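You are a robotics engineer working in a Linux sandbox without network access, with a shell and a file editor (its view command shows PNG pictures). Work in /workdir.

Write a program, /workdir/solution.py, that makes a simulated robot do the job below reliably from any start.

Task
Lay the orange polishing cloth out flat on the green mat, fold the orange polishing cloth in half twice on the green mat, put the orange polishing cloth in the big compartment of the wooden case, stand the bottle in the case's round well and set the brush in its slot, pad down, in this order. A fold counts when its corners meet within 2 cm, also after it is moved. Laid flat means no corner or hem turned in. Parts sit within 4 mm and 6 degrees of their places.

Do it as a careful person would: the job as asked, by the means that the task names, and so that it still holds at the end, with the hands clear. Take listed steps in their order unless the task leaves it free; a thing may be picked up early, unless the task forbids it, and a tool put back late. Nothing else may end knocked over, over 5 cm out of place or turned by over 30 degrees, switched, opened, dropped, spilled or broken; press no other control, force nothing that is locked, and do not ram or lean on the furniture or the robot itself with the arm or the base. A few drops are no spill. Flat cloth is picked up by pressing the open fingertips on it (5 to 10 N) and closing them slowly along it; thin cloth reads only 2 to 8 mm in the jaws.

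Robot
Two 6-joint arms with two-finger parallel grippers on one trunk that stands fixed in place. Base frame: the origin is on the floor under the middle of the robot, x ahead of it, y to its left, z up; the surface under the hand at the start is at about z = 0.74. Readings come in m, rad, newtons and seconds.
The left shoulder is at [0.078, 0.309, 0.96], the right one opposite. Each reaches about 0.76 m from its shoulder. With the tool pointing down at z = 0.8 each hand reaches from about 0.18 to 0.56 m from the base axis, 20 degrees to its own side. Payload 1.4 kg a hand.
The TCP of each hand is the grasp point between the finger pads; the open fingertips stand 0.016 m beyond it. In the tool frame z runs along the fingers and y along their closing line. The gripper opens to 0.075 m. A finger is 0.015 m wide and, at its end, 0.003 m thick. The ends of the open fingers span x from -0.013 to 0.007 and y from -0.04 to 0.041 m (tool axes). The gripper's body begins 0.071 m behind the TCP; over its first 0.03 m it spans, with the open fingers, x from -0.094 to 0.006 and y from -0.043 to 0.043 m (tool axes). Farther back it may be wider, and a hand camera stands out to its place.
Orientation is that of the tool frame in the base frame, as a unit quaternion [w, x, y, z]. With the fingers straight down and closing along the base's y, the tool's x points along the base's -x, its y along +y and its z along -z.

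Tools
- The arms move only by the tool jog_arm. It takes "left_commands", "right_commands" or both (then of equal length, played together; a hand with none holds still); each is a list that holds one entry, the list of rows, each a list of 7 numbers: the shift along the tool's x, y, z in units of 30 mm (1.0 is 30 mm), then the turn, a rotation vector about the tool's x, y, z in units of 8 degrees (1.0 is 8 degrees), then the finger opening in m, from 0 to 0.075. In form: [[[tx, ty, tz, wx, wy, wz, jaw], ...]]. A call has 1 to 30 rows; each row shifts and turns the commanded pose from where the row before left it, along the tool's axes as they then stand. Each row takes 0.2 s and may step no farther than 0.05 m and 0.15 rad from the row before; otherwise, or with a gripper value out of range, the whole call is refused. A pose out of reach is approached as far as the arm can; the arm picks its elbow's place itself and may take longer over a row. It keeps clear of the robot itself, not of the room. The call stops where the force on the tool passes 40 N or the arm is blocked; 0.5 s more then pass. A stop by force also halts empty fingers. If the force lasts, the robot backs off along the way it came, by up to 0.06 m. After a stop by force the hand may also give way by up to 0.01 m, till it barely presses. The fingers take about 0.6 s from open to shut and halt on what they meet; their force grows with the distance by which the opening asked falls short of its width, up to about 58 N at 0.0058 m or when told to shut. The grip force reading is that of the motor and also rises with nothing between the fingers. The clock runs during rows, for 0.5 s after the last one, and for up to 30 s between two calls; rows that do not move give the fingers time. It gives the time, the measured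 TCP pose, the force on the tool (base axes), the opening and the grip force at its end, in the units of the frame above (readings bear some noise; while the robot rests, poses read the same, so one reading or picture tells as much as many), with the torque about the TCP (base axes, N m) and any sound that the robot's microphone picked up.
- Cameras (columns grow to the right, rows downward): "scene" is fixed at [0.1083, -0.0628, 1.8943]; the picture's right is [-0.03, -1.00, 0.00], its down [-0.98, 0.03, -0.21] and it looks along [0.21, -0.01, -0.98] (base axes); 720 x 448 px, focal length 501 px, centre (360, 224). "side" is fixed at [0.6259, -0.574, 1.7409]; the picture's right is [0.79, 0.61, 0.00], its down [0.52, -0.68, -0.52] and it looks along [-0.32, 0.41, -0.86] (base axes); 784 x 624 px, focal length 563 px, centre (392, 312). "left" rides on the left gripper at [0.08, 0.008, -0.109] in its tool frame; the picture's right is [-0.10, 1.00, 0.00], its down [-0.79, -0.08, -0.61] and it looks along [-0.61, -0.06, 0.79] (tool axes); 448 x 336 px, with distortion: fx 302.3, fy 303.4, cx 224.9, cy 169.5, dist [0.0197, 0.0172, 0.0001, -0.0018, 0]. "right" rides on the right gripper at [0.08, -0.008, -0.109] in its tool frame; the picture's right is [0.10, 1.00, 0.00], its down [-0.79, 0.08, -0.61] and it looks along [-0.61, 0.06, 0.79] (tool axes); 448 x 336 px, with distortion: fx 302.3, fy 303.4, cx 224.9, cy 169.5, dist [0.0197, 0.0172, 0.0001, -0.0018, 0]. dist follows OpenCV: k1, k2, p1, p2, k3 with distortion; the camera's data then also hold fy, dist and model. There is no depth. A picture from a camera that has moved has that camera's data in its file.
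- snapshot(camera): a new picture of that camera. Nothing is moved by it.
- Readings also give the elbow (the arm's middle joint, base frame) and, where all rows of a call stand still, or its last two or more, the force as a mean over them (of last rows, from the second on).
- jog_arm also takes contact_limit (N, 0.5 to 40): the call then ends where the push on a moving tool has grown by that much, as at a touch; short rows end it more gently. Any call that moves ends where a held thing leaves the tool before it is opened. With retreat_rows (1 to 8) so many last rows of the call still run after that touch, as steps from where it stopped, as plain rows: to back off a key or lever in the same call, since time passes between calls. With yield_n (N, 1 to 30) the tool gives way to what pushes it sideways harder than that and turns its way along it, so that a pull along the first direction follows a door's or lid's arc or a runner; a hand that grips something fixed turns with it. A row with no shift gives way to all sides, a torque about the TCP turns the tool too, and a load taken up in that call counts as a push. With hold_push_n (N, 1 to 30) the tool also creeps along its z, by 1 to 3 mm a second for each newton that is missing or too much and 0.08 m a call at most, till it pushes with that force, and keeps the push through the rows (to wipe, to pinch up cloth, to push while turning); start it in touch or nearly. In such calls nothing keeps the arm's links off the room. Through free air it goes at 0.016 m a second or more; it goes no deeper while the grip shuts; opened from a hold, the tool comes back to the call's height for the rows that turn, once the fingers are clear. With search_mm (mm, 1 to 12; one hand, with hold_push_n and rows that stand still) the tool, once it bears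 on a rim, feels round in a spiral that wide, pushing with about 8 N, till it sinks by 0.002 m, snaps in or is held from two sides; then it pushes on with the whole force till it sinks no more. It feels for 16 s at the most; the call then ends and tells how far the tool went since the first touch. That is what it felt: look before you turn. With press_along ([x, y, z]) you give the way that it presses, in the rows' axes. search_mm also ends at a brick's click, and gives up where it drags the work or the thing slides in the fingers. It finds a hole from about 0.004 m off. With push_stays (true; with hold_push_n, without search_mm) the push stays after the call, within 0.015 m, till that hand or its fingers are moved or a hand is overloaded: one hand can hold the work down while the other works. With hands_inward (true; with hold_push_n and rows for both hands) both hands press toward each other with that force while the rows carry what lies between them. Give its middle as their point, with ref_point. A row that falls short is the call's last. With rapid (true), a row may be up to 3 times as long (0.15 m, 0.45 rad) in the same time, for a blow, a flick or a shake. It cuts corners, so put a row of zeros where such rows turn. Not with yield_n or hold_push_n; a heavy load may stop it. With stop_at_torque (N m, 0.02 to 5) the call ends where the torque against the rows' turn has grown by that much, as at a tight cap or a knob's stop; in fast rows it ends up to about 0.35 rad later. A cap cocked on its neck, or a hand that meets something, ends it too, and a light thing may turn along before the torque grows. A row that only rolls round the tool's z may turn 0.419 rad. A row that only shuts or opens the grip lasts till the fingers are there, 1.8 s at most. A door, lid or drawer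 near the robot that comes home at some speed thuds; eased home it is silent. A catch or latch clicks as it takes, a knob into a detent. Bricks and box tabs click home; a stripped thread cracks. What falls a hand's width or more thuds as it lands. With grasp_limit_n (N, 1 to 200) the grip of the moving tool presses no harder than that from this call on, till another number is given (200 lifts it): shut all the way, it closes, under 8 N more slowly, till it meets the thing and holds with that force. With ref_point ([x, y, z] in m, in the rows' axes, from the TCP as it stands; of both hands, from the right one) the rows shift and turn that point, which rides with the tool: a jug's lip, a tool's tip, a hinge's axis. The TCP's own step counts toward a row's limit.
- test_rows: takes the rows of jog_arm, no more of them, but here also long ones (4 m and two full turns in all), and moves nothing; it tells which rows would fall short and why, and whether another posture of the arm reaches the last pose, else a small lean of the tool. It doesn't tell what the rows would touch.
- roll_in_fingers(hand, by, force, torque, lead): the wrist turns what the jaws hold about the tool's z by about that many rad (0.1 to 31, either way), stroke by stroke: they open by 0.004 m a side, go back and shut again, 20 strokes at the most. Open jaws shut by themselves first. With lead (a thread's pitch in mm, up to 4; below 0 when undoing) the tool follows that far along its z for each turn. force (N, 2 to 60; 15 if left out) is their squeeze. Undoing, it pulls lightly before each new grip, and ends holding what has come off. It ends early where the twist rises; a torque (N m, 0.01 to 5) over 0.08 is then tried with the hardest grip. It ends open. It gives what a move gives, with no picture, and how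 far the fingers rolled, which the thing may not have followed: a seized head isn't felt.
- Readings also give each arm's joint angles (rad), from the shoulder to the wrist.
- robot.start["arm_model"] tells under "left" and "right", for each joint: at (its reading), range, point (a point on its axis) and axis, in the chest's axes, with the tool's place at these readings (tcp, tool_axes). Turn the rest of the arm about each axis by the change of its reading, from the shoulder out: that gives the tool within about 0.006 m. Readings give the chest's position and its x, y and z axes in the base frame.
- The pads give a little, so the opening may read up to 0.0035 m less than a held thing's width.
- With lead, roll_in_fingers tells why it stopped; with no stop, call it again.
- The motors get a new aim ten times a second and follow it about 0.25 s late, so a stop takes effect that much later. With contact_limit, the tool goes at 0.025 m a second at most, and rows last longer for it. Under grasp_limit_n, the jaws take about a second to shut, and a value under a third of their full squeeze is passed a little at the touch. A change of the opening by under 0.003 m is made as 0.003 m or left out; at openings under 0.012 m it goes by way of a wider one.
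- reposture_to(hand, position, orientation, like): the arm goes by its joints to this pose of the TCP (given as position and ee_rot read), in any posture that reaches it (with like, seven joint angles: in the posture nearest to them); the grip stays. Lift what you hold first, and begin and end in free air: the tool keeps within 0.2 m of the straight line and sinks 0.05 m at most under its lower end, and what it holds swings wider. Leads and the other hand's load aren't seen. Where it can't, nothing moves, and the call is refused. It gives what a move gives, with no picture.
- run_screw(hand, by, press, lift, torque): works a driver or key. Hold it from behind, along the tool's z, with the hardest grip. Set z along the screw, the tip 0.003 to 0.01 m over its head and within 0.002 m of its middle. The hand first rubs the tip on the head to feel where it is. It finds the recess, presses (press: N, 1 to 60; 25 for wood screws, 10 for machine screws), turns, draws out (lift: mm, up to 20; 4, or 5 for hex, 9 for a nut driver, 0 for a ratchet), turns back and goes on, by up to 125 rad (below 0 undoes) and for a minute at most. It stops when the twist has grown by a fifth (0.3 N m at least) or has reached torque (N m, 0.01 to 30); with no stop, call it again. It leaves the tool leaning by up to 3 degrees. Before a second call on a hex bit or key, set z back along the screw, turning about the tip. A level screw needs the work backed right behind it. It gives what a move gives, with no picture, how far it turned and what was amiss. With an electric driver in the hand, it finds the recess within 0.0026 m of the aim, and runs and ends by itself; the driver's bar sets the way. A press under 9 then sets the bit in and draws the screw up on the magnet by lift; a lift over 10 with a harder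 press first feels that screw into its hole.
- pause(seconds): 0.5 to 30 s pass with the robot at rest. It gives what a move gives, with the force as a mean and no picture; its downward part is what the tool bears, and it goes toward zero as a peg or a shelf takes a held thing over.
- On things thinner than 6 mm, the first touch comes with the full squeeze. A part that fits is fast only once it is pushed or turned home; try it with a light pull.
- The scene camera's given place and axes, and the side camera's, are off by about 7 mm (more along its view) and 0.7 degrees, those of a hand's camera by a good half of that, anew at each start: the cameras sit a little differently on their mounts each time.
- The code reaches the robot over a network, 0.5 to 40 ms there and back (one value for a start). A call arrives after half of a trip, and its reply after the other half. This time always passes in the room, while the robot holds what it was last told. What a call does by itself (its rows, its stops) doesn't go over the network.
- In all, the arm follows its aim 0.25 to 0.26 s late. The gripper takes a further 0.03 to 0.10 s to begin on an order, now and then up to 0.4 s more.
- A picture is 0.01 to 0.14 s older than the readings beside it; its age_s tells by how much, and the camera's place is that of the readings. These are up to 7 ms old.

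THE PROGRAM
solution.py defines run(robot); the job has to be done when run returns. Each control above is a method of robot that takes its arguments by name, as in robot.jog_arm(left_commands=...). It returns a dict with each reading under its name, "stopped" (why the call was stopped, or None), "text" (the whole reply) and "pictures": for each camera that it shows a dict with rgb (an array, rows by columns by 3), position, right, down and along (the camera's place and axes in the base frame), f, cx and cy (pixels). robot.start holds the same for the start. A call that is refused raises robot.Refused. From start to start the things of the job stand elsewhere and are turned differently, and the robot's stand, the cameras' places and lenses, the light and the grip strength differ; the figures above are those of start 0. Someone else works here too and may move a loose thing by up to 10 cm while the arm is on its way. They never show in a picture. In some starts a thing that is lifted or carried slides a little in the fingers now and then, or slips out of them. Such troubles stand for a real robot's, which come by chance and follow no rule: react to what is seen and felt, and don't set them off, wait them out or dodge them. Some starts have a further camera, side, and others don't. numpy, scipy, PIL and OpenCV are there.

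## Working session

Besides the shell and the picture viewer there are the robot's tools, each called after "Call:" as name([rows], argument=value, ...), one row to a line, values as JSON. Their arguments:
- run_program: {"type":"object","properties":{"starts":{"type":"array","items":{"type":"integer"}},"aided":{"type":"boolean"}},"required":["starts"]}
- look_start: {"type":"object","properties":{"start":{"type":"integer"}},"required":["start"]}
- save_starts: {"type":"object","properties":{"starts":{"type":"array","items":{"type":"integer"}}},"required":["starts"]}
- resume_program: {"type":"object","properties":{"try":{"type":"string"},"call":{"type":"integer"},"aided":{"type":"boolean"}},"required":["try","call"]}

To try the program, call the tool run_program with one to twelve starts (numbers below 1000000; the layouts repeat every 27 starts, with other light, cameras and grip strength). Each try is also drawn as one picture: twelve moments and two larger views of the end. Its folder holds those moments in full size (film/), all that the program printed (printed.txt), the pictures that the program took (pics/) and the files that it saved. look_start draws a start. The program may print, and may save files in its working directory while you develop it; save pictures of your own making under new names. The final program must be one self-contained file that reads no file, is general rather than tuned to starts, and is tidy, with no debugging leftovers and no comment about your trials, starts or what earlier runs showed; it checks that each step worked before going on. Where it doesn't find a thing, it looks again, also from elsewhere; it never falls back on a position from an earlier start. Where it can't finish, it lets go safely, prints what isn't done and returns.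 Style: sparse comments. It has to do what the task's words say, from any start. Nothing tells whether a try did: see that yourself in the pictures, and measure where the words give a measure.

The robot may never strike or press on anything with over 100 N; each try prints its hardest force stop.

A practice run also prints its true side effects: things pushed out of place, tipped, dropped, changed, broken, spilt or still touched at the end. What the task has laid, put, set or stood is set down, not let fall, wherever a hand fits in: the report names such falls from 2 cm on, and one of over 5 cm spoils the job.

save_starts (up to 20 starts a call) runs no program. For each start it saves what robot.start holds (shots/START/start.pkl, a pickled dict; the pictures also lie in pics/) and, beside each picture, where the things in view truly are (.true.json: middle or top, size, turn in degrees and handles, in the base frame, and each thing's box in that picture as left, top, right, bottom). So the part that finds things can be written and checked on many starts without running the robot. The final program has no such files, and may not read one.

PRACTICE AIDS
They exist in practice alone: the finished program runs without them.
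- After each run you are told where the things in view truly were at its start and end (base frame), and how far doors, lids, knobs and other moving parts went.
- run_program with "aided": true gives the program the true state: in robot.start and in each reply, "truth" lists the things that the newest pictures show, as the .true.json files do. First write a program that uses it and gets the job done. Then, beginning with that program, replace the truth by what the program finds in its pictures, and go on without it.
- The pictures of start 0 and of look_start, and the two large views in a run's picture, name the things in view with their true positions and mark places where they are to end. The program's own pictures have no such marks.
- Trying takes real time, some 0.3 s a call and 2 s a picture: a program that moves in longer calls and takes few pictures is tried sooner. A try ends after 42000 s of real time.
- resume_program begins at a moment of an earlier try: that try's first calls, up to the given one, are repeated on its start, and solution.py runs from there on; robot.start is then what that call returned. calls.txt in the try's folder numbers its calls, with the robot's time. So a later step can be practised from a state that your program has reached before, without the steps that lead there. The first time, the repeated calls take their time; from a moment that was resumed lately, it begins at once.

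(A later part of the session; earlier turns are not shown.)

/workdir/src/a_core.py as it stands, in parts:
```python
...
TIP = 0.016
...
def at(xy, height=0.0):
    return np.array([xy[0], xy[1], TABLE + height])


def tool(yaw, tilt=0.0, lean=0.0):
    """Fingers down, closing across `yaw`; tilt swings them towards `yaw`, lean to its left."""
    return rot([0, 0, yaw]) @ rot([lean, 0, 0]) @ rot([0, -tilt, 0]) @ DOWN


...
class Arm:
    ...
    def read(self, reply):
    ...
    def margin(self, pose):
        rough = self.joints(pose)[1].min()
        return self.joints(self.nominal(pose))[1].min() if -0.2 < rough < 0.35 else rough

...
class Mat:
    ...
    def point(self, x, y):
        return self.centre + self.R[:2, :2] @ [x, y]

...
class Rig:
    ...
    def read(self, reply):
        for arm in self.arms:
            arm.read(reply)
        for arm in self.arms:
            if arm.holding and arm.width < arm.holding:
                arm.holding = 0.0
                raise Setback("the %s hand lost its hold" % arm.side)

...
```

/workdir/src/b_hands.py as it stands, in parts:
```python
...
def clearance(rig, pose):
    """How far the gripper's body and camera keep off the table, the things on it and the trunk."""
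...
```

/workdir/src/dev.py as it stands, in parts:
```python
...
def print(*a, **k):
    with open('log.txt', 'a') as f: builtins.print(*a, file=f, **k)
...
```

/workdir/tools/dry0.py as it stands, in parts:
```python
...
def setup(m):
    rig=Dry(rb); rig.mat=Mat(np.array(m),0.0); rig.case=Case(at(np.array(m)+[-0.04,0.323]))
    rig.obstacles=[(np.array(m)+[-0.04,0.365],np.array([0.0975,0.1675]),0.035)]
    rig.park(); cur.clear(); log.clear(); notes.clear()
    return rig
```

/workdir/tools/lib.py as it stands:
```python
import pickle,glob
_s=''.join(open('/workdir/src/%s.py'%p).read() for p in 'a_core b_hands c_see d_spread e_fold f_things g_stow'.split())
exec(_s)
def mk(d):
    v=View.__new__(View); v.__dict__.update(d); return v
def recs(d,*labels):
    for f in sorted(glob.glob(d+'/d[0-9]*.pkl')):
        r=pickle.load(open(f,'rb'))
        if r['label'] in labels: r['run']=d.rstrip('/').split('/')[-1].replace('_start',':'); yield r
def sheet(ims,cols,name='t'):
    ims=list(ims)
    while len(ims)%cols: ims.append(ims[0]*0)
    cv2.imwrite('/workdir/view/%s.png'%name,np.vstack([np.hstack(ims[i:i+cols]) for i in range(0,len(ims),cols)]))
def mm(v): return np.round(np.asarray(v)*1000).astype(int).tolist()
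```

```bash
cd /workdir && python3 tools/rounds.py '210_*' | cut -c1-420
```

```text
210_start81 
     a.26@53
     R:c0~5/w25 t23@69 L:c2~42/w36 h23 fo@88 R:c3~27/w22 h17 ly99 a.37@113
     W264:44 W201:46 W63c:77 W12:92 m19 m9 m5 FLAT@160,273s
210_start83 
     a.23@53
     R:c2~3/w23 t25@68 L:c0~1/w23 h24 fo@87 R:c3~55/w27 R:c3~42/w23 h18 ly75 a.40@120
     W45:43 W-142c:73 W339:75 W192:75 FLIP L:c3~10/w19 R:c2~3/w23 h22 ly194 a1.00@194
     W333:90 m22 m24 m16 FLIP L:c0~2/w23 R:c1~35/w23 h20 ly185 a1.00@257
     m8 m4 FLAT@264,456s
210_start84 
     a.24@53
     R:c2~74/w27 t22@68 L:c0~1/w23 h23 fo@88 R:c1~7/w19 h19 ly200 a1.00@122
     W45:93 m12 m6 m2 FLAT@144,215s
210_start85 
     a.25@53
     R:c2~3/w17 t22@68 STOP L:c0~42/w20 h22 fo@88 R:c3~91/w25 h19 ly83 a.42@114
     W183:42 W354:49 W147:74 W201:87 W234:91 W29:91 W234:92 m15 m38 m17 FLIP L:c1~31/w22 R:c2~2/w17 h21 ly146 a.73@218
     W180:81 W18:82 W150:82 W201:84 FLIP L:c0~0/w22 R:c3~2/w17 h23 ly188 a1.02@291
     m3 m2 FLAT@298,526s
210_start86 
     a.23@53
     R:c2~2/w28 t24@68 L:c0~0/w22 h25 fo@88 R:c1~4/w23 h19 ly143 a.66@114
     W171:83 W207:85 W27:84 FLIP L:c3~21/w22 R:c2~2/w21 h22 ly189 a1.00@179
     m3 m4 FLAT@186,311s
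210_start87 
     a.29@53
     R:c3~1/w17 t19@69 L:c1~8/w21 h18 fo@89 R:c0~1/w21 h22 ly101 a.48@115
     W300:48 W54:54 W174:62 W174:76 W186:77 FLIP L:c2~0/w21 R:c3~0/w21 h22 ly194 a1.02@196
     m4 m3 FLAT@203,345s
210_start89 
     a.35@53
     R:c2~0/w19 t32@68 L:c0~6/w26 h30 fo@86 R:c3~16/w34 R:c1~16/w26 R:c1~6/w28 h17 ly39 STOP a.32@139
     W126:34 W-14c:39 W204:44 W36c:51 W14:52 W239:52 W180:56 W51c:72 W51:72 W99:73 rl L:c0~3/w22 R:c3~6/w18 h23 ly199 a1.01@257
     m3 m2 FLAT@264,472s
210_start90 
     a.28@53
     R:c0~2/w23 t24@69 L:c2~4/w22 h25 fo@89 R:c1~44/w21 h21 ly117 a.49@114
     W180:65 W186:80 W186:81 FLIP L:c3~1/w18 R:c0~0/w22 h22 ly189 a1.00@179
     W300:91 m16 m17 m10 FLIP L:c2~1/w23 R:c1~8/w22 h21 ly194 a1.00@242
     m3 m2 FLAT@249,418s
210_start93 
     a.23@53
     R:c2~4/w21 t24@68 L:c0~1/w25 h21 fo@86 R:c2~1/w16 h20 ly80 a.37@112
     W183:60 W168:73 W306:81 W213:81 FLIP L:c3~0/w18 R:c2~1/w21 h22 ly195 a1.01@185
     m6 m3 FLAT@192,304s
210_start95 
     a.21@53
     R:c2~55/w20 t26@68 L:c0~1/w23 h28 fo@88 a.54@103
     x W0:54 rl STOP {the hands did not get hold of the corners} a.54@114
     x W0:54 rl notoolL[-82,44] {the hands did not get hold of the corners} a.54@129
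     x W0:54 rl notoolL[-82,44] {the hands did not get hold of the corners} a.54@143
     x W0:54 rl STOP {the hands did not get hold of the corners} a.54@154
     x W0:54 W219:58 R:c1~0/w0 R:c1~3/w17 t27@188 L:c3~8/w2 L:c3~6/w20 h28 fo@216 R:c0~6/w20 h18 ly192 a.66@245
     W157c:81 W84:80 rl STOP L:c3~4/w0 R:c0~12/w23 L:c3~3/w0 L:c3~9/w17 h22 ly191 a.69@310
     W180:87 m32 m33 m21 FLIP L:c2~12/w17 R:c1~0/w20 h22 ly192 a1.00@374
     W123:93 m12 m30 m5 m17 m11 W39:92 m12 m10 m26 FLIP L:c3~1/w23 R:c0~3/w23 h23 ly189 a1.01@473
     m3 m9 m8 m4 FLAT@494,763s
210_start97 
     a.27@53
     R:c2~3/w22 t29@68 L:c0~2/w20 h30 fo@87 R:c1~4/w31 R:c1~9/w32 R:c1~2/w25 h15 ly42 a.27@153
     W248:31 W53c:32 W261:32 W92c:34 W294:40 W339:42 W125c:71 W138:83 W297:90 W288:89 W119:85 rl L:c1~15/w19 R:c0~2/w18 h22 ly196 a1.00@277
     W324:94 m9 m10 m6 FLIP L:c2~0/w22 R:c3~18/w18 h22 ly180 a1.02@340
     W213:93 m11 m6 m4 FLAT@362,626s
210_start102 
     a.24@53
     R:c2~2/w16 t24@68 L:c0~0/w23 h23 fo@87 R:c2~81/w27 R:c2~60/w31 R:c2~61/w27 h21 ly69 a.39@128
     W180:44 W162:44 W27:45 W177c:46 W66:45 W96:45 W-121c:76 W108:79 W255:88 W54:88 m19 m40 m17 FLIP {there is no room for both hands} a.96@228
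     W54:89 FLIP L:c1~36/w20 R:c2~0/w16 h18 ly166 a.57@272
     W151c:77 W87:84 W165:93 W147:92 m15 m25 m15 FLIP L:c0~3/w20 R:c3~1/w23 h20 ly170 a.99@360
     W45:91 m17 m23 m16 FLIP L:c1~31/w20 R:c2~4/w20 h17 ly154 a.69@415
     W96:68 W3:65 W144:72 W210:92 W114:93 m15
```

```bash
cd /workdir && cat tools/fp.py; sed -n 76,100p src/dev.py; cat src/c_see.py
```

```text
import sys; sys.path.insert(0,'/workdir/tools')
from lib import *
import os
# fp.py labels cols W run:lo:hi ... : hand pictures and plan views with the true corners
labs,cols,W=sys.argv[1].split(','),int(sys.argv[2]),int(sys.argv[3]); Hh=W*3//4; ims=[]
C=[(255,0,0),(255,255,255),(0,0,0),(255,0,255)]
for a in sys.argv[4:]:
    d,*rg=a.split(':'); lo,hi=map(int,rg) if rg else (0,9999)
    for dd in sorted(glob.glob('/workdir/runs/%s'%d)):
      for r in recs(dd,*labs):
        if not lo<=r['n']<=hi: continue
        vs=[mk(v) for v in r['views']]
        if vs[0].rgb.shape[0]==336:
            im=cv2.resize(vs[0].rgb,(W,Hh),interpolation=cv2.INTER_AREA if W<448 else cv2.INTER_CUBIC); P=vs[0].project(r['own'])*W/448
        else:
            c=np.array(r['truth']['orange polishing cloth']['centre']); v=min(vs,key=lambda v:norm(c-v.pos)/v.K[0,0])
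            k=W/(float(os.environ.get('S',0.3))*v.K[0,0]/norm(c-v.pos)); u=v.project(c[None])[0]
            M=np.array([[k,0,W/2-k*u[0]],[0,k,Hh/2-k*u[1]]]); im=cv2.warpAffine(v.rgb,M,(W,Hh),flags=cv2.INTER_CUBIC); P=v.project(r['own'])@M[:,:2].T+M[:,2]
        im=im[...,::-1].copy()
        for p,c in zip(P,C): cv2.circle(im,tuple(int(x) for x in np.clip(p,-999,999)),2,c,-1)
        cv2.putText(im,'%s %d'%(r['run'],r['n']),(3,12),0,0.4,(255,255,255),1); ims.append(im)
      while len(ims)%int(os.environ.get('G',cols)): ims.append(ims[0]*0)
sheet(ims,cols)
_data = []; _moved = []
def keep(rig, label, views, **extra):
    t = rig.robot.truth.get('orange polishing cloth')
    _data.append(dict(label=label, n=rig.robot.n, views=[dict(v.__dict__) for v in views], mat=(rig.mat.centre, rig.mat.yaw), own=own(rig) if t else None,
                      truth=dict(rig.robot.truth), tips=[tip(a) if a.holding else None for a in rig.arms], **extra))
    pickle.dump(_data[-1], open('d%03d.pkl' % len(_data), 'wb'))
def tell(rig, what, thing, view=None):
    name = {'Bottle': 'cleaner bottle', 'Brush': 'record brush', 'Case': 'wooden case'}[type(thing).__name__]
    t = rig.robot.truth.get(name)
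    if view is not None: keep(rig, what, [view], thing=(type(thing).__name__, thing.p, thing.R))
    if t is None: print('  [%d] %s %s' % (rig.robot.n, what, name), mm(thing.p), 's%.2f' % thing.score); return
    c = thing.p + thing.R[:, 2] * {'Bottle': 0.049, 'Brush': 0.015, 'Case': 0.018}[type(thing).__name__]
    T = tru(rig, t['centre'])
    cs = rig.robot.truth.get('wooden case')
    print('  [%d] %-9s %-6s err %s s%.2f tilt %.1f/%s yaw %.1f/%s' % (rig.robot.n, what, name.split()[-1], np.round((c - T) * 1000, 1), thing.score, np.degrees(np.arccos(min(1, thing.R[2, 2]))), t['tilt'],
          np.degrees(heading(thing.R[:, 0]) - rig.mat.yaw), t['yaw'] + 90), 'in case', mm(np.array(t['centre']) - [*cs['centre'][:2], TABLE]) if cs else '')
def shot(rig, arm, label): keep(rig, label, [rig.look(arm)])
def all3(rig, label, third='side'):
    for cam in (rig.left, rig.right, third if third in rig.fixed else 'scene'): shot(rig, cam, label)
def closeups(rig, what):
    rig.park(); views = rig.overview()[::-1]
    c = at(tru(rig, rig.robot.truth['orange polishing cloth']['centre']))
    keep(rig, what, views + [inspect(rig, rig.left, c, 0.17)])
    rig.park(); say(rig, what)



# ---------------------------------------------------------------- seeing the cloth

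SIDE = 0.254
FLAT, STRIP, TURNED, SQUARE = (SIDE, SIDE), (SIDE / 2, SIDE), (SIDE, SIDE / 2), (SIDE / 2, SIDE / 2)


def grow(mask, size):
    return cv2.dilate(mask.astype(np.uint8), np.ones((size, size), np.uint8)) > 0


def cloth_pixels(view, dimmest=-1.2):
    """Masks of the cloth and of the bare table or mat; everything else hides the table."""
    red, yellow, light = np.moveaxis(chroma(view.rgb) - view.wood, -1, 0)
    cloth = (red > 0.09 + 0.3 * np.maximum(yellow, 0)) & (light > dimmest)
    mat = red < -0.42
    border = grow(cloth, 5) & grow(mat, 5)
    cloth |= border & (red > -0.1) & (yellow > -0.25) & ~grow(~cloth & ~border & (np.abs(red) < 0.1), 3)
    bare = (mat | border | (np.abs(red - 0.3 * yellow) < 0.1) & (yellow > -0.17) & (light > -1.1)) & ~cloth
    return cloth & (view.hidden == 0), bare & (view.hidden == 0)


class Corner:
    """A bend of the outline, with straight lines fitted to both its sides."""

    def __init__(self, shape, index):
        ring, step = shape.ring, shape.spacing
        self.index = index
        self.sides, self.lengths, lines, rough, known = [], [], [], [], []
        for sense in (1, -1):
            run = (index + sense * np.arange(int(0.27 / step))) % len(ring)
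            near = slice(int(0.007 / step), int(0.034 / step))
            mean, along = fit_line(ring[run[near]])
            lines.append((mean, along))
            rough.append(np.std(cross(along, ring[run[near]] - mean)))
            known.append(shape.sure[run[:near.stop]].mean())
            length = 0.034
            while length < 0.26 and shape.sure[run[int(length / step)]]:
                points = ring[run[near.start:int((length + 0.008) / step)]]
                mean, along = fit_line(points)
                if np.abs(cross(along, points - mean)).max() > 0.002 + 0.015 * length:
                    break
                length += 0.008
            self.sides.append(lines[-1][1])
            self.lengths.append(length)
        (p, u), (q, v) = lines
        self.angle = np.arccos(np.clip(u @ v, -1, 1))
        self.xy = p + u * cross(q - p, v) / cross(u, v) if abs(cross(u, v)) > 0.3 else ring[index]
        self.inward = unit(u + v)
        self.blunt = np.linalg.norm(ring - self.xy, axis=1).min()
        self.rough, self.known = max(rough), min(known)
        self.cost = ((self.angle - np.pi / 2) / 0.17) ** 2 + (self.blunt / (0.001 + shape.grain)) ** 2
        self.cost += (self.rough / 0.0007) ** 2 + 10 * (1 - self.known) + sum(0.03 / n for n in self.lengths)


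def cross(a, b):
    return a[..., 0] * b[..., 1] - a[..., 1] * b[..., 0]


def fit_line(points):
    mean = points.mean(0)
    along = np.linalg.svd(points - mean, full_matrices=False)[2][0]
    return mean, along * np.sign(along @ (points[-1] - points[0]) + 1e-12)


class Shape:
    """The cloth's outline on the table, as these views show it."""

    def __init__(self, views, grid, hidden=(), height=0.001, dimmest=-1.2):
        self.grid, points = grid, grid.points(height)
        seen, free = [], []
        for view in views:
            cloth, bare = cloth_pixels(view, dimmest)
            seen.append(view.sample(cv2.GaussianBlur(cloth.astype(np.float32), (0, 0), 0.6), points))
            free.append(view.sample(cv2.GaussianBlur(bare.astype(np.float32), (0, 0), 0.6), points))
        self.grain = min(norm(v.pos - points[len(points) // 2, len(points) // 2]) / v.K[0, 0] for v in views)
        self.bare = np.max(free, 0) > 0.5
        mask = (np.max(seen, 0) > 0.5) & ~self.bare
        for centre, half, _ in hidden:
            mask &= (np.abs(grid.xy - centre) > half).any(-1)
        self.mask = ndi.binary_fill_holes(largest(ndi.binary_opening(mask, iterations=1)))
        self.area = self.mask.sum() * grid.step ** 2
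        self.corners = []
        if self.area < 0.001:
            return
        self.centre = grid.xy[self.mask].mean(0)
        ring = cv2.findContours(self.mask.astype(np.uint8), cv2.RETR_EXTERNAL, cv2.CHAIN_APPROX_NONE)[0][0][:, 0, ::-1]
        ring = ndi.gaussian_filter1d(grid.origin + ring * grid.step, 1.0, axis=0, mode="wrap")
        run = np.r_[0, np.cumsum(np.linalg.norm(np.roll(ring, -1, 0) - ring, axis=1))]
        self.spacing = 0.001
        even = np.arange(0, run[-1], self.spacing)
        ring = np.stack([np.interp(even, run, np.r_[c, c[0]]) for c in ring.T], 1)
        self.ring = ring = ring if cross(ring, np.roll(ring, -1, 0)).sum() > 0 else ring[::-1]
        along = unit(np.roll(ring, -8, 0) - np.roll(ring, 8, 0))
        self.inward = np.c_[-along[:, 1], along[:, 0]]
        self.sure = grid.value(self.bare, ring - self.inward * (0.002 + 1.5 * self.grain)) > 0.5
        ahead, behind = unit(np.roll(ring, -18, 0) - ring), unit(ring - np.roll(ring, 18, 0))
        bend = np.arctan2(cross(behind, ahead), (behind * ahead).sum(1))
        peaks = np.nonzero((bend > 0.6) & (bend == ndi.maximum_filter1d(bend, 25, mode="wrap")))[0]
        self.corners = sorted((Corner(self, i) for i in peaks), key=lambda c: c.cost)

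    def depth(self):
        """How far each place lies inside the outline."""
        return (ndi.distance_transform_edt(self.mask) - ndi.distance_transform_edt(~self.mask)) * self.grid.step

    def deepest(self, among=True):
        return self.grid.xy.reshape(-1, 2)[np.argmax(self.depth() * among)]

    def box(self):
        """The four outermost points, by their signs along x and y, and how far the outline strays from their sides."""
        yaw = wrap(np.radians(cv2.minAreaRect(self.ring.astype(np.float32))[2]), np.pi / 2)
        keys = (1, 1), (-1, 1), (-1, -1), (1, -1)
        points = np.array([self.ring[np.argmax(self.ring @ way(yaw + heading(key)))] for key in keys])
        outside = cross(self.ring[:, None] - points, unit(np.roll(points, -1, 0) - points)).max(1)
        return dict(zip(keys, points)), np.abs(outside).max()

    def misfit(self, size, curl=0.0):
        """The pose of the rectangle of this size that fits best, and the outline's greatest distance from it.
        Corners that curl up look short, so they get this allowance."""
        centre, half = self.centre, np.array(size) / 2
        yaw = wrap(np.radians(cv2.minAreaRect(self.ring.astype(np.float32))[2]), np.pi / 2)
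        for _ in range(4):
            axes = rot([0, 0, yaw])[:2, :2]
            local = (self.ring - centre) @ axes
            over = np.abs(local) - half
            out = axes.T[np.argmax(over, 1)] * np.sign(local[np.arange(len(local)), np.argmax(over, 1)])[:, None]
            step = np.linalg.lstsq(np.c_[out, cross(self.ring - centre, out)], over.max(1), rcond=None)[0]
            centre, yaw = centre + step[:2], yaw + step[2]
        blunt = [np.linalg.norm(local - half * key, axis=1).min() - self.grain for key in product((-1, 1), repeat=2)]
        stray = np.abs(over.max(1)) - curl * (over.min(1) > -0.03)
        return centre, yaw, max(stray.max(), max(blunt) - curl)

    def chamfer(self, size):
        """How far the bluntest corner falls short of where its hems would meet."""
        centre, yaw, _ = self.misfit(size)
        gaps = []
        for key in product((-1, 1), repeat=2):
            over = (self.ring - centre) @ rot([0, 0, yaw])[:2, :2] * key - np.array(size) / 2
            hems = [np.median(over[(over[:, k] > -0.04) & (np.abs(over[:, 1 - k] + 0.035) < 0.012), k]) for k in (0, 1)]
            gaps.append((sum(hems) - over.sum(1).max()) / np.sqrt(2))
        return max(gaps)

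    def skew(self):
        """By how much the far hem of the flat cloth is shifted to the left of the near one."""
        centre, yaw, _ = self.misfit(FLAT)
        x, y = ((self.grid.xy[self.mask] - centre) @ rot([0, 0, yaw])[:2, :2]).T
        return SIDE * np.corrcoef(x, y)[0, 1]

    def fits(self, size, within):
        return self.area > 0.7 * size[0] * size[1] and self.misfit(size)[2] < within
```

```bash
cd /workdir && G=1 python3 tools/fp.py sq 4 400 '210_*'
```

```text
(no output)
```

View /workdir/view/t.png

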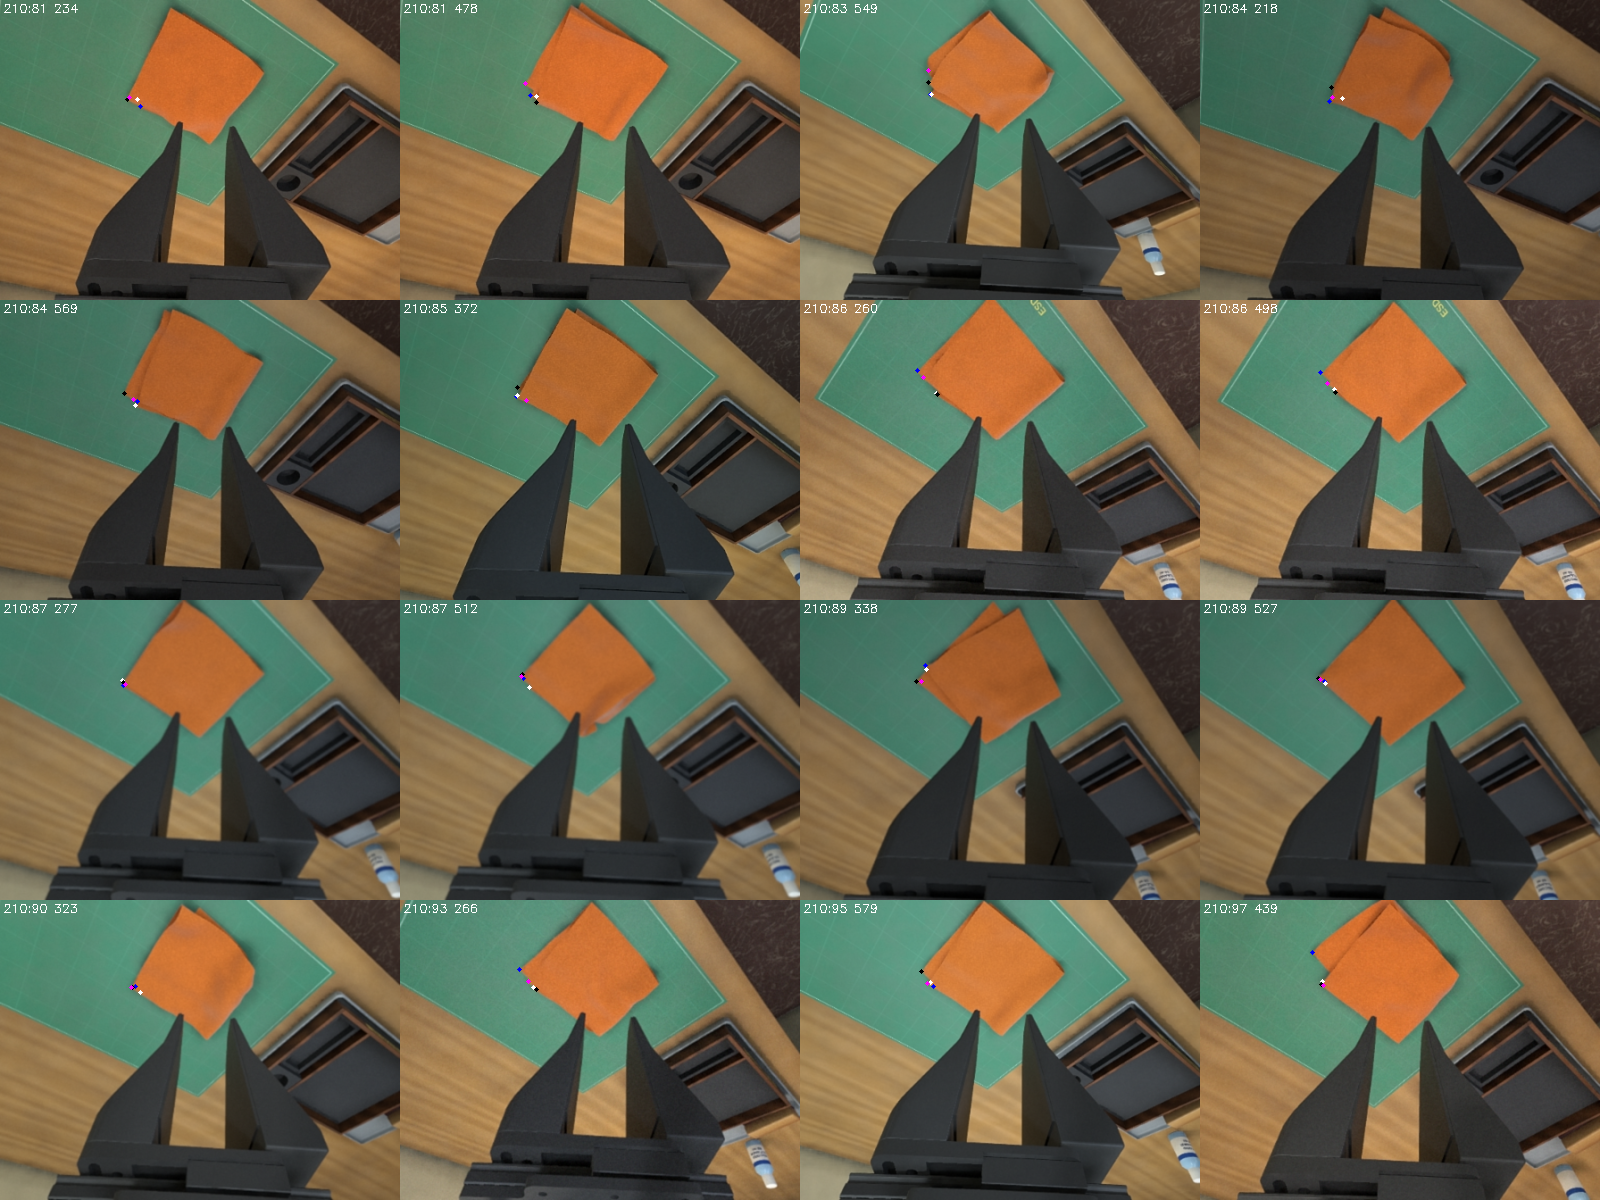

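```bash
cd /workdir && for d in runs/210_*; do grep -E "hang2|free2|wedged| bay  " $d/log.txt 2>/dev/null | sed -E "s/^ +\[([0-9]+)\] /\1 /; s/ b \[.*//; s#/[0-9]+ # #; s/ +/ /g" | tr '\n' '|' | sed "s#^#$(basename $d | cut -c10-) #" | cut -c1-520; echo; done | grep -v '^$'; G=1 python3 tools/fp.py f 6 270 210_start86:235:256 210_start93:243:262 210_start83:525:545 210_start87:255:272
```

```text
81 210 hang2 50 [[-7,-4,1],[43,-3,4],[21,-8,-1]]|214 free2 17 [[1,-5,0],[9,1,0],[16,-5,0]]|243 wedged 0.15 w28 13 [[3,-8,-2],[-1,4,-2],[-1,-1,-2]]|245 bay 25 [[10,-13,-5],[-8,4,-5],[-7,1,-5]]|454 hang2 37 [[-9,-15,23],[28,-9,16],[11,-18,12]]|458 free2 22 [[17,-14,3],[19,-10,0],[12,-12,0]]|487 wedged 0.15 w28 33 [[26,-21,-4],[13,-11,-4],[6,-12,-4]]|489 bay 35 [[26,-24,-7],[9,-9,-7],[2,-10,-4]]|
83 525 hang2 31 [[-16,-10,17],[10,-24,20],[9,-28,13]]|529 free2 41 [[7,-15,2],[18,-36,-8],[17,-37,-7]]|
84 194 hang2 37 [[-14,-6,4],[20,9,1],[5,16,-14]]|198 free2 21 [[0,-1,9],[15,1,0],[0,15,2]]|543 hang2 40 [[-12,0,10],[28,-2,10],[-5,1,-14]]|547 free2 23 [[7,3,7],[3,-10,-2],[-12,7,0]]|578 wedged 0.30 w38 27 [[6,3,8],[-4,-6,-1],[-21,4,-1]]|580 bay 37 [[7,6,10],[-22,3,0],[-30,7,5]]|
85 348 hang2 24 [[-2,-1,-6],[22,0,-7],[8,10,-26]]|352 free2 21 [[-2,-2,1],[12,-5,-8],[-5,8,-6]]|
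86 236 hang2 38 [[3,-4,14],[36,-4,11],[37,8,10]]|240 free2 39 [[10,-2,1],[38,-8,0],[35,-7,1]]|269 wedged 0.00 w31 24 [[5,-1,1],[16,-18,0],[14,-16,0]]|271 bay 30 [[14,-4,1],[18,-22,-2],[19,-23,-1]]|474 hang2 31 [[6,-11,18],[28,-14,17],[21,-7,14]]|478 free2 31 [[15,-7,1],[29,-11,0],[25,-9,0]]|
87 253 hang2 16 [[-6,-8,6],[10,-7,0],[2,-11,3]]|257 free2 7 [[1,-1,2],[6,-3,-1],[4,-6,0]]|488 hang2 41 [[0,3,3],[39,-10,14],[7,-5,-2]]|492 free2 19 [[1,1,1],[17,-4,-1],[-1,3,-1]]|
89 314 hang2 36 [[-30,-20,1],[2,-19,2],[1,-29,-2]]|318 free2 22 [[-2,2,0],[5,-16,0],[0,-20,2]]|503 hang2 17 [[-1,-7,1],[16,-5,0],[13,-5,-3]]|507 free2 10 [[-1,-3,1],[9,-4,-6],[7,-2,-6]]|
90 299 hang2 16 [[-9,0,6],[6,4,9],[2,-1,-1]]|303 free2 14 [[2,3,6],[13,-5,-1],[4,3,-1]]|
93 242 hang2 44 [[-6,-4,19],[37,-12,23],[16,-14,18]]|246 free2 33 [[16,-8,3],[30,-13,0],[26,-12,1]]|
95 555 hang2 30 [[-3,-12,17],[27,-14,16],[4,-15,13]]|559 free2 26 [[14,-8,3],[24,-9,1],[16,-6,1]]|588 wedged 0.10 w26 22 [[18,-12,2],[10,-9,0],[2,-7,0]]|590 bay 24 [[22,-10,2],[7,-8,0],[3,-9,0]]|
97 413 hang2 43 [[-18,-9,6],[19,10,2],[-9,33,-24]]|417 free2 42 [[-1,-3,4],[4,-4,0],[-27,24,3]]|
```

View /workdir/view/t.png

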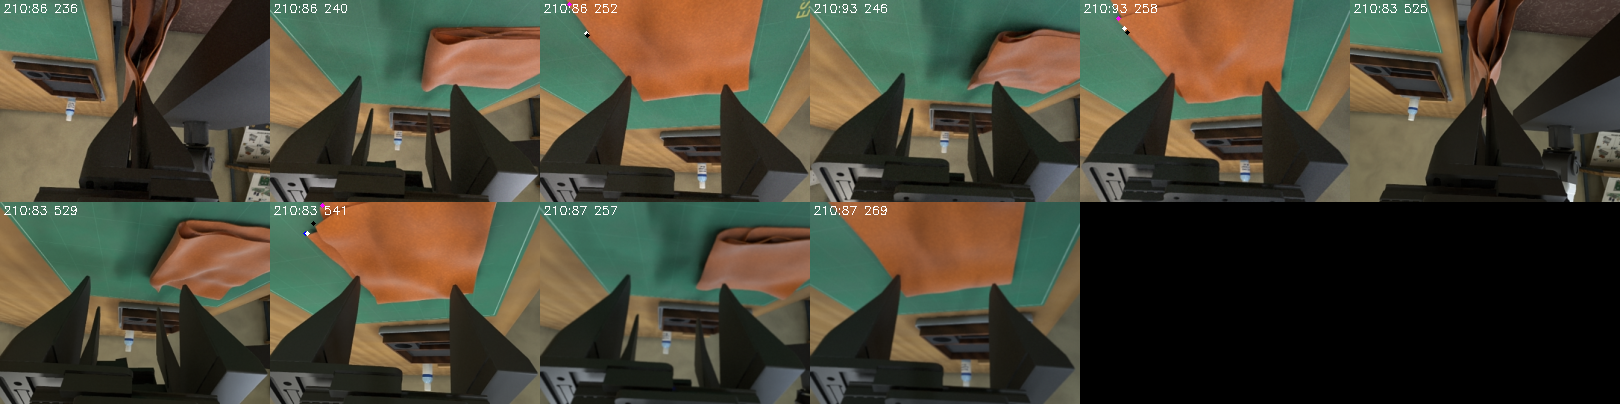

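```bash
cd /workdir && cat > tools/f6.py <<'E'
import sys,re,glob,ast
import numpy as np
for pat in sys.argv[1:]:
  for d in sorted(glob.glob('/workdir/runs/'+pat)):
    prev=None
    for l in open(d+'/log.txt'):
        m=re.match(r' *\[(\d+)\] (turned|wedged \S+ w\d+) +\S+ (\S+) b (.*)',l)
        if not m: continue
        r=np.array(ast.literal_eval(m.group(3))); b=np.array(ast.literal_eval(m.group(4)))
        if m.group(2)=='turned': c=np.vstack([b,b+r])
        else: c=np.vstack([b,b+np.c_[-r[:,1],r[:,0],r[:,2]]])
        if m.group(2)!='turned' and prev is not None: print(d.split('/')[-1],m.group(1),m.group(2),'dy',(c-prev)[[1,0,3,2],1],'dx',(c-prev)[[1,0,3,2],0])
        prev=c
E
python3 tools/f6.py '205_*' '210_*'; G=1 python3 tools/fp.py f,bay 5 320 210_start81:240:255 210_start84:575:590 210_start86:266:280 210_start95:585:600 210_start81:484:500
```

```text
205_start54 549 wedged 0.15 w16 dy [14  3  1  0] dx [ 0 -6 -1 -1]
205_start54 561 wedged 0.15 w19 dy [-2 -6 -5 -6] dx [-2 -3  0  0]
205_start55 442 wedged 0.30 w23 dy [ 3  3 -1 -6] dx [ 1 -1  0  0]
205_start57 209 wedged 0.30 w16 dy [24  6  1  2] dx [10 -2 -1 -1]
205_start57 221 wedged 0.30 w16 dy [-13 -17 -17 -18] dx [5 1 2 3]
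205_start57 233 wedged 0.35 w11 dy [ 1 -6 -7 -6] dx [4 1 1 0]
205_start57 245 wedged 0.35 w11 dy [ 0 -1  0 -1] dx [-1 -3 -2 -1]
205_start57 454 wedged 0.30 w31 dy [17 13  5  4] dx [4 2 9 6]
205_start59 369 wedged 0.00 w36 dy [14  8  7  2] dx [-1 -4 -3 -2]
205_start60 362 wedged 0.00 w16 dy [18  2 -1 -1] dx [ 1 -5 -2 -1]
205_start60 374 wedged 0.00 w16 dy [ -7 -10 -11 -11] dx [ 1 -1  0  0]
205_start60 386 wedged 0.00 w16 dy [-4 -7 -7 -8] dx [ 3  0  0 -1]
205_start60 398 wedged 0.00 w16 dy [-4 -5 -6 -6] dx [4 1 1 2]
205_start62 208 wedged 0.00 w32 dy [17 13  3  2] dx [4 2 1 0]
205_start66 262 wedged 0.00 w30 dy [11  0 -2 -2] dx [ 6 -1 -1 -2]
205_start66 450 wedged 0.00 w19 dy [11 -4 -3 -3] dx [-12 -11  -1   0]
210_start81 243 wedged 0.15 w28 dy [ 10   6 -12  -6] dx [16 12  8 10]
210_start81 487 wedged 0.15 w28 dy [ -4  -8 -14 -14] dx [-2 -6 -6 -5]
210_start84 578 wedged 0.30 w38 dy [ 4  3 -4 -6] dx [ 3  1  0 -2]
210_start86 269 wedged 0.00 w31 dy [ -3   2 -19 -20] dx [-25 -25 -17 -16]
210_start95 588 wedged 0.10 w26 dy [ -1  -5 -19 -18] dx [ 3 -1 -1 -1]
```

View /workdir/view/t.png

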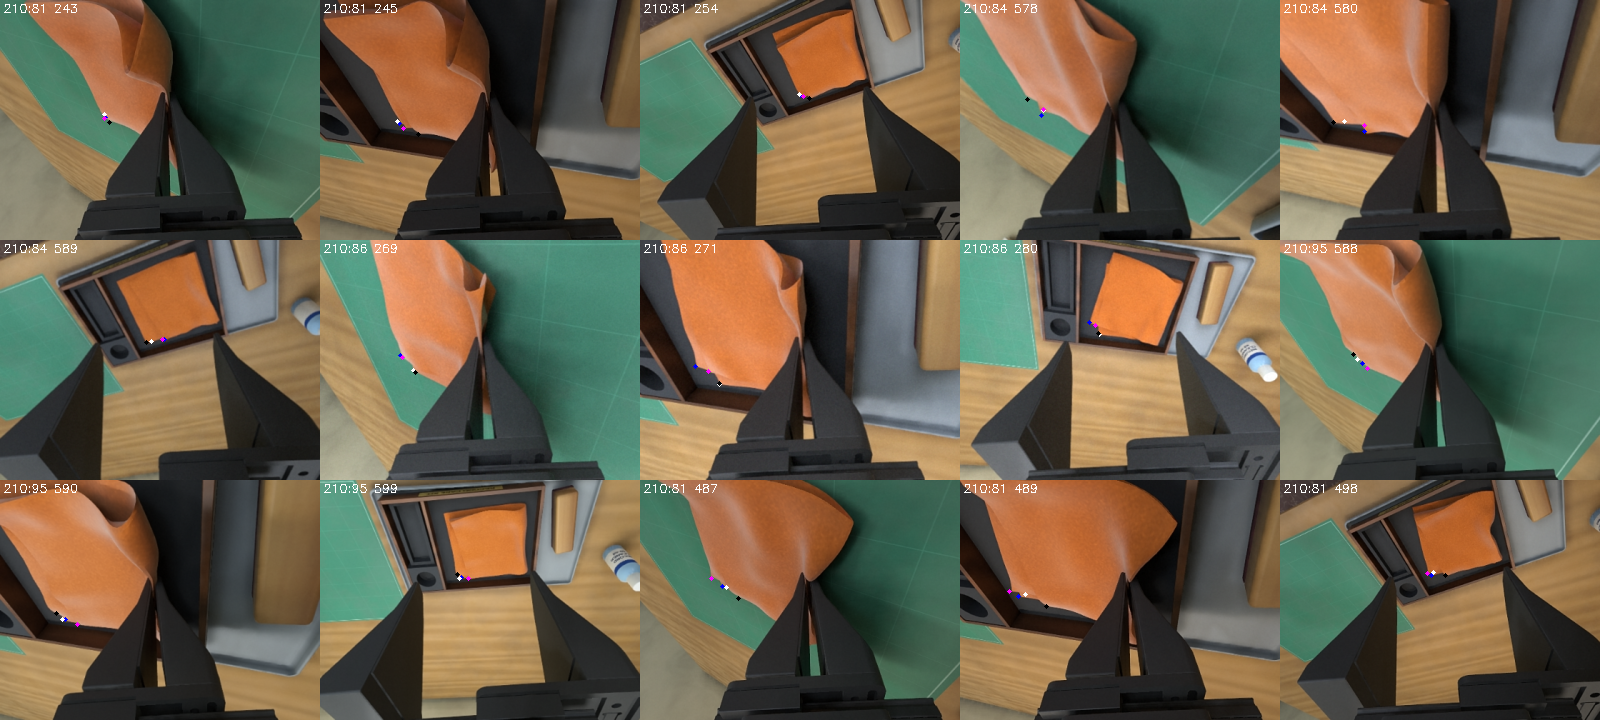

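```bash
cd /workdir && cat tools/dry0.py; grep -n "^def tool" -A8 src/a_core.py; grep -n "def pressing" -A16 src/a_core.py; grep -n "^FINGER" -A4 src/a_core.py; grep -n "^def inspect" -A22 src/*.py | grep -v exp | cut -d- -f3- | head -30; cat > tools/dry12.py <<'E'
exec(open('/workdir/tools/dry0.py').read())
for m in [(0.475,-0.155),(0.525,-0.155),(0.525,-0.005),(0.475,0.045),(0.425,-0.055),(0.425,-0.105),(0.575,-0.055)]:
    rig=setup(m); rig.edge=-0.185; o=[]
    for y in (0.02,0.06,0.1):
      for lean in (0.8,1.0,1.15):
        def P(t,yaw=0):
            R=tool(yaw,t,-lean); toe=np.array([0,0.02+0.003,TIP]); return at(rig.mat.point(-0.045,y))-R@toe,R
        t=max(np.arange(-0.3,0.65,0.05),key=lambda t:min(0.12,rig.left.margin(P(t)))-0.01*abs(t))
        o.append('%.2f/%.2f/%d'%(t,rig.left.margin(P(t)),1000*clearance(rig,P(t)).min()))
      o.append('|')
    builtins.print(m,*o)
E
python3 tools/dry12.py
```

```text
import sys,pickle,numpy as np,re
src=''.join(open(f'/workdir/src/{p}.py').read() for p in 'a_core b_hands c_see d_spread e_fold f_things g_stow'.split())
exec(src)
import builtins
notes=[]; V=1
def print(*a): notes.append(' '.join(map(str,a)).strip()) if 'offs' not in a[0] else 0
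def all3(*a): pass
def shot(*a): pass
def gauge(*a): pass
def mm(v): return np.round(np.asarray(v)*1000).astype(int).tolist()
last=[]
def keep(*a,**k): pass
def unmoved(*a): return True
def must(ok,what=''):
    if not ok: notes.append('MUST '+what)
start=pickle.load(open('/workdir/shots/0/start.pkl','rb'))
class RB: pass
rb=RB(); rb.start=start
MATS=[(0.475,-0.155),(0.525,-0.155),(0.525,-0.005),(0.475,0.045),(0.475,-0.105),(0.425,-0.055),(0.525,-0.105),(0.475,-0.005),(0.525,-0.055),(0.475,-0.055),(0.425,-0.105),(0.425,-0.005),(0.575,-0.055)]
log=[]; cur=[]; full={}
def say(rig,what,*a,**k):
    if cur:
        c=np.array(cur); full[what]=c; log.append((what,c[:,0].min(),c[:,1].min(),c[:,2].min(),c[:,3].min())); cur.clear()
class Dry(Rig):
    def look(s,c): pass
    def send(s,plan,**o):
        for i in range(max(map(len,plan.values()))):
            for a,st in plan.items():
                a.command,a.jaw=st[min(i,len(st)-1)]; a.reading=a.command; a.width=max(a.jaw,0.002)
            cur.append([*(a.joints(a.command)[1].min() if a in plan else 9 for a in s.arms),apart({a:a.aim for a in s.arms}),min(clearance(s,raised(a.aim,0.006+max(0,-(a.aim[0]+a.aim[1]@POINT)[2]+TABLE))).min()>-0.005 for a in s.arms)])
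        return True
class Sh:
    def __init__(s,c,yaw,size):
        s.c,s.yaw=np.array(c),yaw; last.append(s); h=np.array(size)/2
        t=np.linspace(-1,1,30); s.ring=s.c+np.vstack([np.c_[t*h[0],0*t+k*h[1]] for k in(1,-1)]+[np.c_[0*t+k*h[0],t*h[1]] for k in (1,-1)])@rot([0,0,yaw])[:2,:2].T
    def box(s): return {k:s.c+rot([0,0,s.yaw])[:2,:2]@(np.array(k)*0.125) for k in product((1,-1),repeat=2)},0
    def misfit(s,size): return s.c,s.yaw,0.003
def setup(m):
    rig=Dry(rb); rig.mat=Mat(np.array(m),0.0); rig.case=Case(at(np.array(m)+[-0.04,0.323]))
    rig.obstacles=[(np.array(m)+[-0.04,0.365],np.array([0.0975,0.1675]),0.035)]
    rig.park(); cur.clear(); log.clear(); notes.clear()
    return rig
70:def tool(yaw, tilt=0.0, lean=0.0):
71-    """Fingers down, closing across `yaw`; tilt swings them towards `yaw`, lean to its left."""
72-    return rot([0, 0, yaw]) @ rot([lean, 0, 0]) @ rot([0, -tilt, 0]) @ DOWN
73-
74-
75-def blend(a, b, t):
76-    return a[0] + (b[0] - a[0]) * t, a[1] @ rot(rotvec(a[1].T @ b[1]) * t)
77-
78-
273:    def pressing(self, pose, newtons, point=(0, 0, TIP)):
274-        """The command under which this point of the tool at `pose` bears straight down with this force."""
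275-        q = self.joints(self.nominal(pose))[0]
276-        (p, R), o, a = self.chain(q)
277-        return self.chain(q - newtons * np.cross(a, p + R @ point - o)[:, 2] / STIFFNESS)[0]
278-
279-    def bearing(self, xy):
280-        return heading(np.asarray(xy)[:2] - self.base)
281-
282-    def camera(self, pose):
283-        e = self.error
284-        return pose[0] + pose[1] @ (self.lens + e[11:14]), pose[1] @ self.lens_axes @ rot(e[14:17])
285-
286-    def place(self, view):
287-        """Gives a hand picture the true pose of its camera."""
288-        if not hasattr(view, "reading"):
289-            R = view.R @ self.lens_axes.T
157:FINGERTIPS = np.array([[0.0056, -0.0396, TIP], [0.0056, 0.0396, TIP]])
158:FINGER = [np.array([(x, y, z) for z, low, high, thick in part for x in (low, high) for y in (0, thick)]) for part in (
159-    ((TIP, -0.013, 0.007, 0.004), (-0.005, -0.02, 0.008, 0.008)),
160-    ((-0.005, -0.02, 0.008, 0.008), (-0.07, -0.04, 0.02, 0.03)))]
161-SAG = np.radians([0, 0.033, 0.06, 0.22, 0.2, 0])
162-STIFFNESS = np.array([80, 80, 80, 10, 10, 10])
src/g_stow.py:5:def inspect(rig, arm, point, height=0.15):
    """A picture from the hand, taken as steeply over the point as the arm can."""
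    for tilt in np.arange(-0.1, 1.0, 0.05):
        R = tool(arm.bearing(point), tilt)
        sight, p = R @ unit([-0.42, 0, 1]), point - R @ arm.lens
        pose = p + sight * (TABLE + height - (p + R @ POINT)[2]) / sight[2], R
        if arm.margin(pose) > 0.1 and clear(rig, pose):
            break
    rig.swing({arm: pose})
    return rig.look(arm)


def vantages(rig):
    """Ever new sets of pictures: from the fixed cameras, then from the hand at several places."""
    for spot in (None, None, (0, 0.3), (0, 0.5), (0.15, 0.55), (0.15, 0.3), None):
        if spot is None:
            rig.park()
            yield rig.overview() + [rig.look(rig.left)]
        else:
            yield [inspect(rig, rig.left, at(rig.mat.point(*spot)), 0.22)]


def locate_case(rig):
(0.475, -0.155) -0.00/0.37/38 -0.00/0.54/22 -0.00/0.63/9 | -0.00/0.53/38 -0.00/0.68/22 -0.00/0.62/9 | -0.00/0.65/3 -0.00/0.69/-6 -0.00/0.57/-10 |
(0.525, -0.155) 0.05/0.13/37 -0.00/0.22/22 -0.00/0.32/9 | -0.00/0.19/38 -0.00/0.36/22 -0.00/0.45/9 | -0.00/0.32/3 -0.00/0.46/-6 -0.00/0.54/-10 |
(0.525, -0.005) -0.00/0.48/38 -0.00/0.58/22 -0.00/0.46/9 | -0.00/0.53/38 -0.00/0.57/22 -0.00/0.42/9 | -0.00/0.56/3 -0.00/0.55/-6 -0.00/0.40/-10 |
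(0.475, 0.045) -0.00/0.78/38 -0.00/0.57/22 -0.00/0.42/9 | -0.00/0.75/38 -0.00/0.55/22 -0.00/0.40/9 | -0.00/0.74/3 -0.00/0.54/-6 -0.00/0.39/-10 |
(0.425, -0.055) -0.00/0.87/38 -0.00/0.70/22 -0.00/0.57/9 | -0.00/0.84/38 -0.00/0.65/22 -0.00/0.51/9 | -0.00/0.80/3 -0.00/0.60/-6 -0.00/0.46/-10 |
(0.425, -0.105) -0.00/0.85/38 -0.00/0.76/22 -0.00/0.65/9 | -0.00/0.88/38 -0.00/0.71/22 -0.00/0.59/9 | -0.00/0.85/3 -0.00/0.66/-6 -0.00/0.53/-10 |
(0.575, -0.055) 0.10/0.20/37 -0.00/0.13/22 -0.00/0.21/9 | 0.05/0.19/37 -0.00/0.19/22 -0.00/0.26/9 | -0.00/0.14/3 -0.00/0.22/-6 -0.00/0.26/-10 |
```

```bash
cd /workdir && sed -n 1,69p src/dev.py | grep -n "def checkpoint\|def begin\|def say" -A9 | cut -c1-220; cat tools/build.py | head -30; grep -H "turn_square\|turn_strip" runs/210_start{87,89,90,81,86,85}/log.txt | cut -c1-60
```

```text
34:def checkpoint(rig, **extra):
35-    _states[rig.robot.n] = dict(mat=(rig.mat.centre, rig.mat.yaw), fixed=rig.fixed, wood=rig.wood, obstacles=rig.obstacles, case=rig.case and (rig.case.p, rig.case.R), extra=extra, truth=dict(rig.robot.truth),
36-        arms=[(a.error, a.command, a.jaw, a.holding, a.body) for a in rig.arms])
37-    pickle.dump(_states, open('state.pkl', 'wb'))
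38:def say(rig, what, look=False, **extra):
39-    if look: keep(rig, what, rig.overview()[::-1])
40-    checkpoint(rig, **extra)
41-    t = rig.robot.truth.get('orange polishing cloth')
42-    if t is None or what in ('over', 'stowed', 'cal'): print('[%d %.0fs] %s' % (rig.robot.n, rig.robot.t, what)); return
43-    print('[%d %.0fs] %s open %.2f top %d' % (rig.robot.n, rig.robot.t, what, t['lies_open'], 1000 * (t['top_z'] - TABLE)),
44-          str(mm(own(rig) - at(rig.mat.centre))).replace(' ', ''), 'w', mm([a.width * 10 for a in rig.arms]))
45-    if t['top_z'] < 0.7: raise Failed('fell')
46:def begin(robot):
47-    rig = Rig(Spy(robot))
48-    if RESUME:
49-        now = np.r_[rig.left.reading[0], rig.right.reading[0]]
50-        def off(z):
51-            a, b = z[1]['truth'].get('orange polishing cloth'), rig.robot.truth.get('orange polishing cloth')
52-            return norm(np.r_[z[1]['arms'][0][1][0], z[1]['arms'][1][1][0]] - now) + (norm(np.array(a['own_corners']) - b['own_corners']) if b else 0)
53-        n, s = min(pickle.loads(base64.b64decode(RESUME)), key=off)
54-        if 'orange polishing cloth' not in rig.robot.truth:
55-            rig.robot.snapshot(camera='scene'); n, s = min(pickle.loads(base64.b64decode(RESUME)), key=off); n += 1
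import sys,pickle,base64,glob
# build.py part part ... [@run:n ...]
res=[];parts=[]
for a in sys.argv[1:]:
    if a[0]=='@':
        d,n=a[1:].split(':');n=int(n)
        res.append((n,pickle.load(open(f'/workdir/runs/{d}/state.pkl','rb'))[n]))
    else: parts+=('a_core b_hands c_see d_spread e_fold f_things g_stow h_run dev'.split() if a=='ALL' else [a])
s=''.join(open(f'/workdir/src/{p}.py').read() for p in parts)
if 'dev' in parts: s+='\nRESUME = '+(repr(base64.b64encode(pickle.dumps(res))) if res else 'None')+'\n'
compile(s,'solution.py','exec')
open('/workdir/solution.py','w').write(s)
import symtable,builtins
top=symtable.symtable(s,'s','exec'); known={x.get_name() for x in top.get_symbols() if x.is_assigned() or x.is_imported() or x.is_namespace()}|set(dir(builtins))
def walk(t):
    for x in t.get_symbols():
        if x.is_global() and x.is_referenced() and x.get_name() not in known: print('UNDEFINED',x.get_name(),'in',t.get_name())
    for c in t.get_children(): walk(c)
walk(top)
import re,collections
print(*['TWICE '+k for k,v in collections.Counter(re.findall(r'^def (\w+)',s,re.M)).items() if v>1 and k not in('run','spreadof')],end='')
runs/210_start87/log.txt:[238 396s] turn_strip [71, 67, 8, 6
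runs/210_start87/log.txt:[274 446s] turn_square [94, 64, 65,
runs/210_start87/log.txt:[473 783s] turn_strip [71, 66, 4, 6
runs/210_start87/log.txt:[509 839s] turn_square [104, 74, 12
runs/210_start89/log.txt:[299 533s] turn_strip [68, 67, 5, 6
runs/210_start89/log.txt:[335 595s] turn_square [96, 66, 123
runs/210_start89/log.txt:[488 860s] turn_strip [67, 68, 4, 6
runs/210_start89/log.txt:[524 919s] turn_square [97, 64, 125
runs/210_start90/log.txt:[284 476s] turn_strip [70, 130, 6, 
runs/210_start90/log.txt:[320 539s] turn_square [111, 76, 12
runs/210_start81/log.txt:[195 322s] turn_strip [68, 131, 9, 
runs/210_start81/log.txt:[231 373s] turn_square [99, 66, 66,
runs/210_start81/log.txt:[439 729s] turn_strip [85, 70, 11, 
runs/210_start81/log.txt:[475 779s] turn_square [99, 129, 65
runs/210_start86/log.txt:[221 360s] turn_strip [69, 129, 3, 
runs/210_start86/log.txt:[257 411s] turn_square [94, 120, 66
runs/210_start86/log.txt:[459 732s] turn_strip [74, 131, 5, 
runs/210_start86/log.txt:[495 784s] turn_square [98, 126, 12
runs/210_start85/log.txt:[333 584s] turn_strip [86, 67, 11, 
runs/210_start85/log.txt:[369 633s] turn_square [97, 68, 125
```

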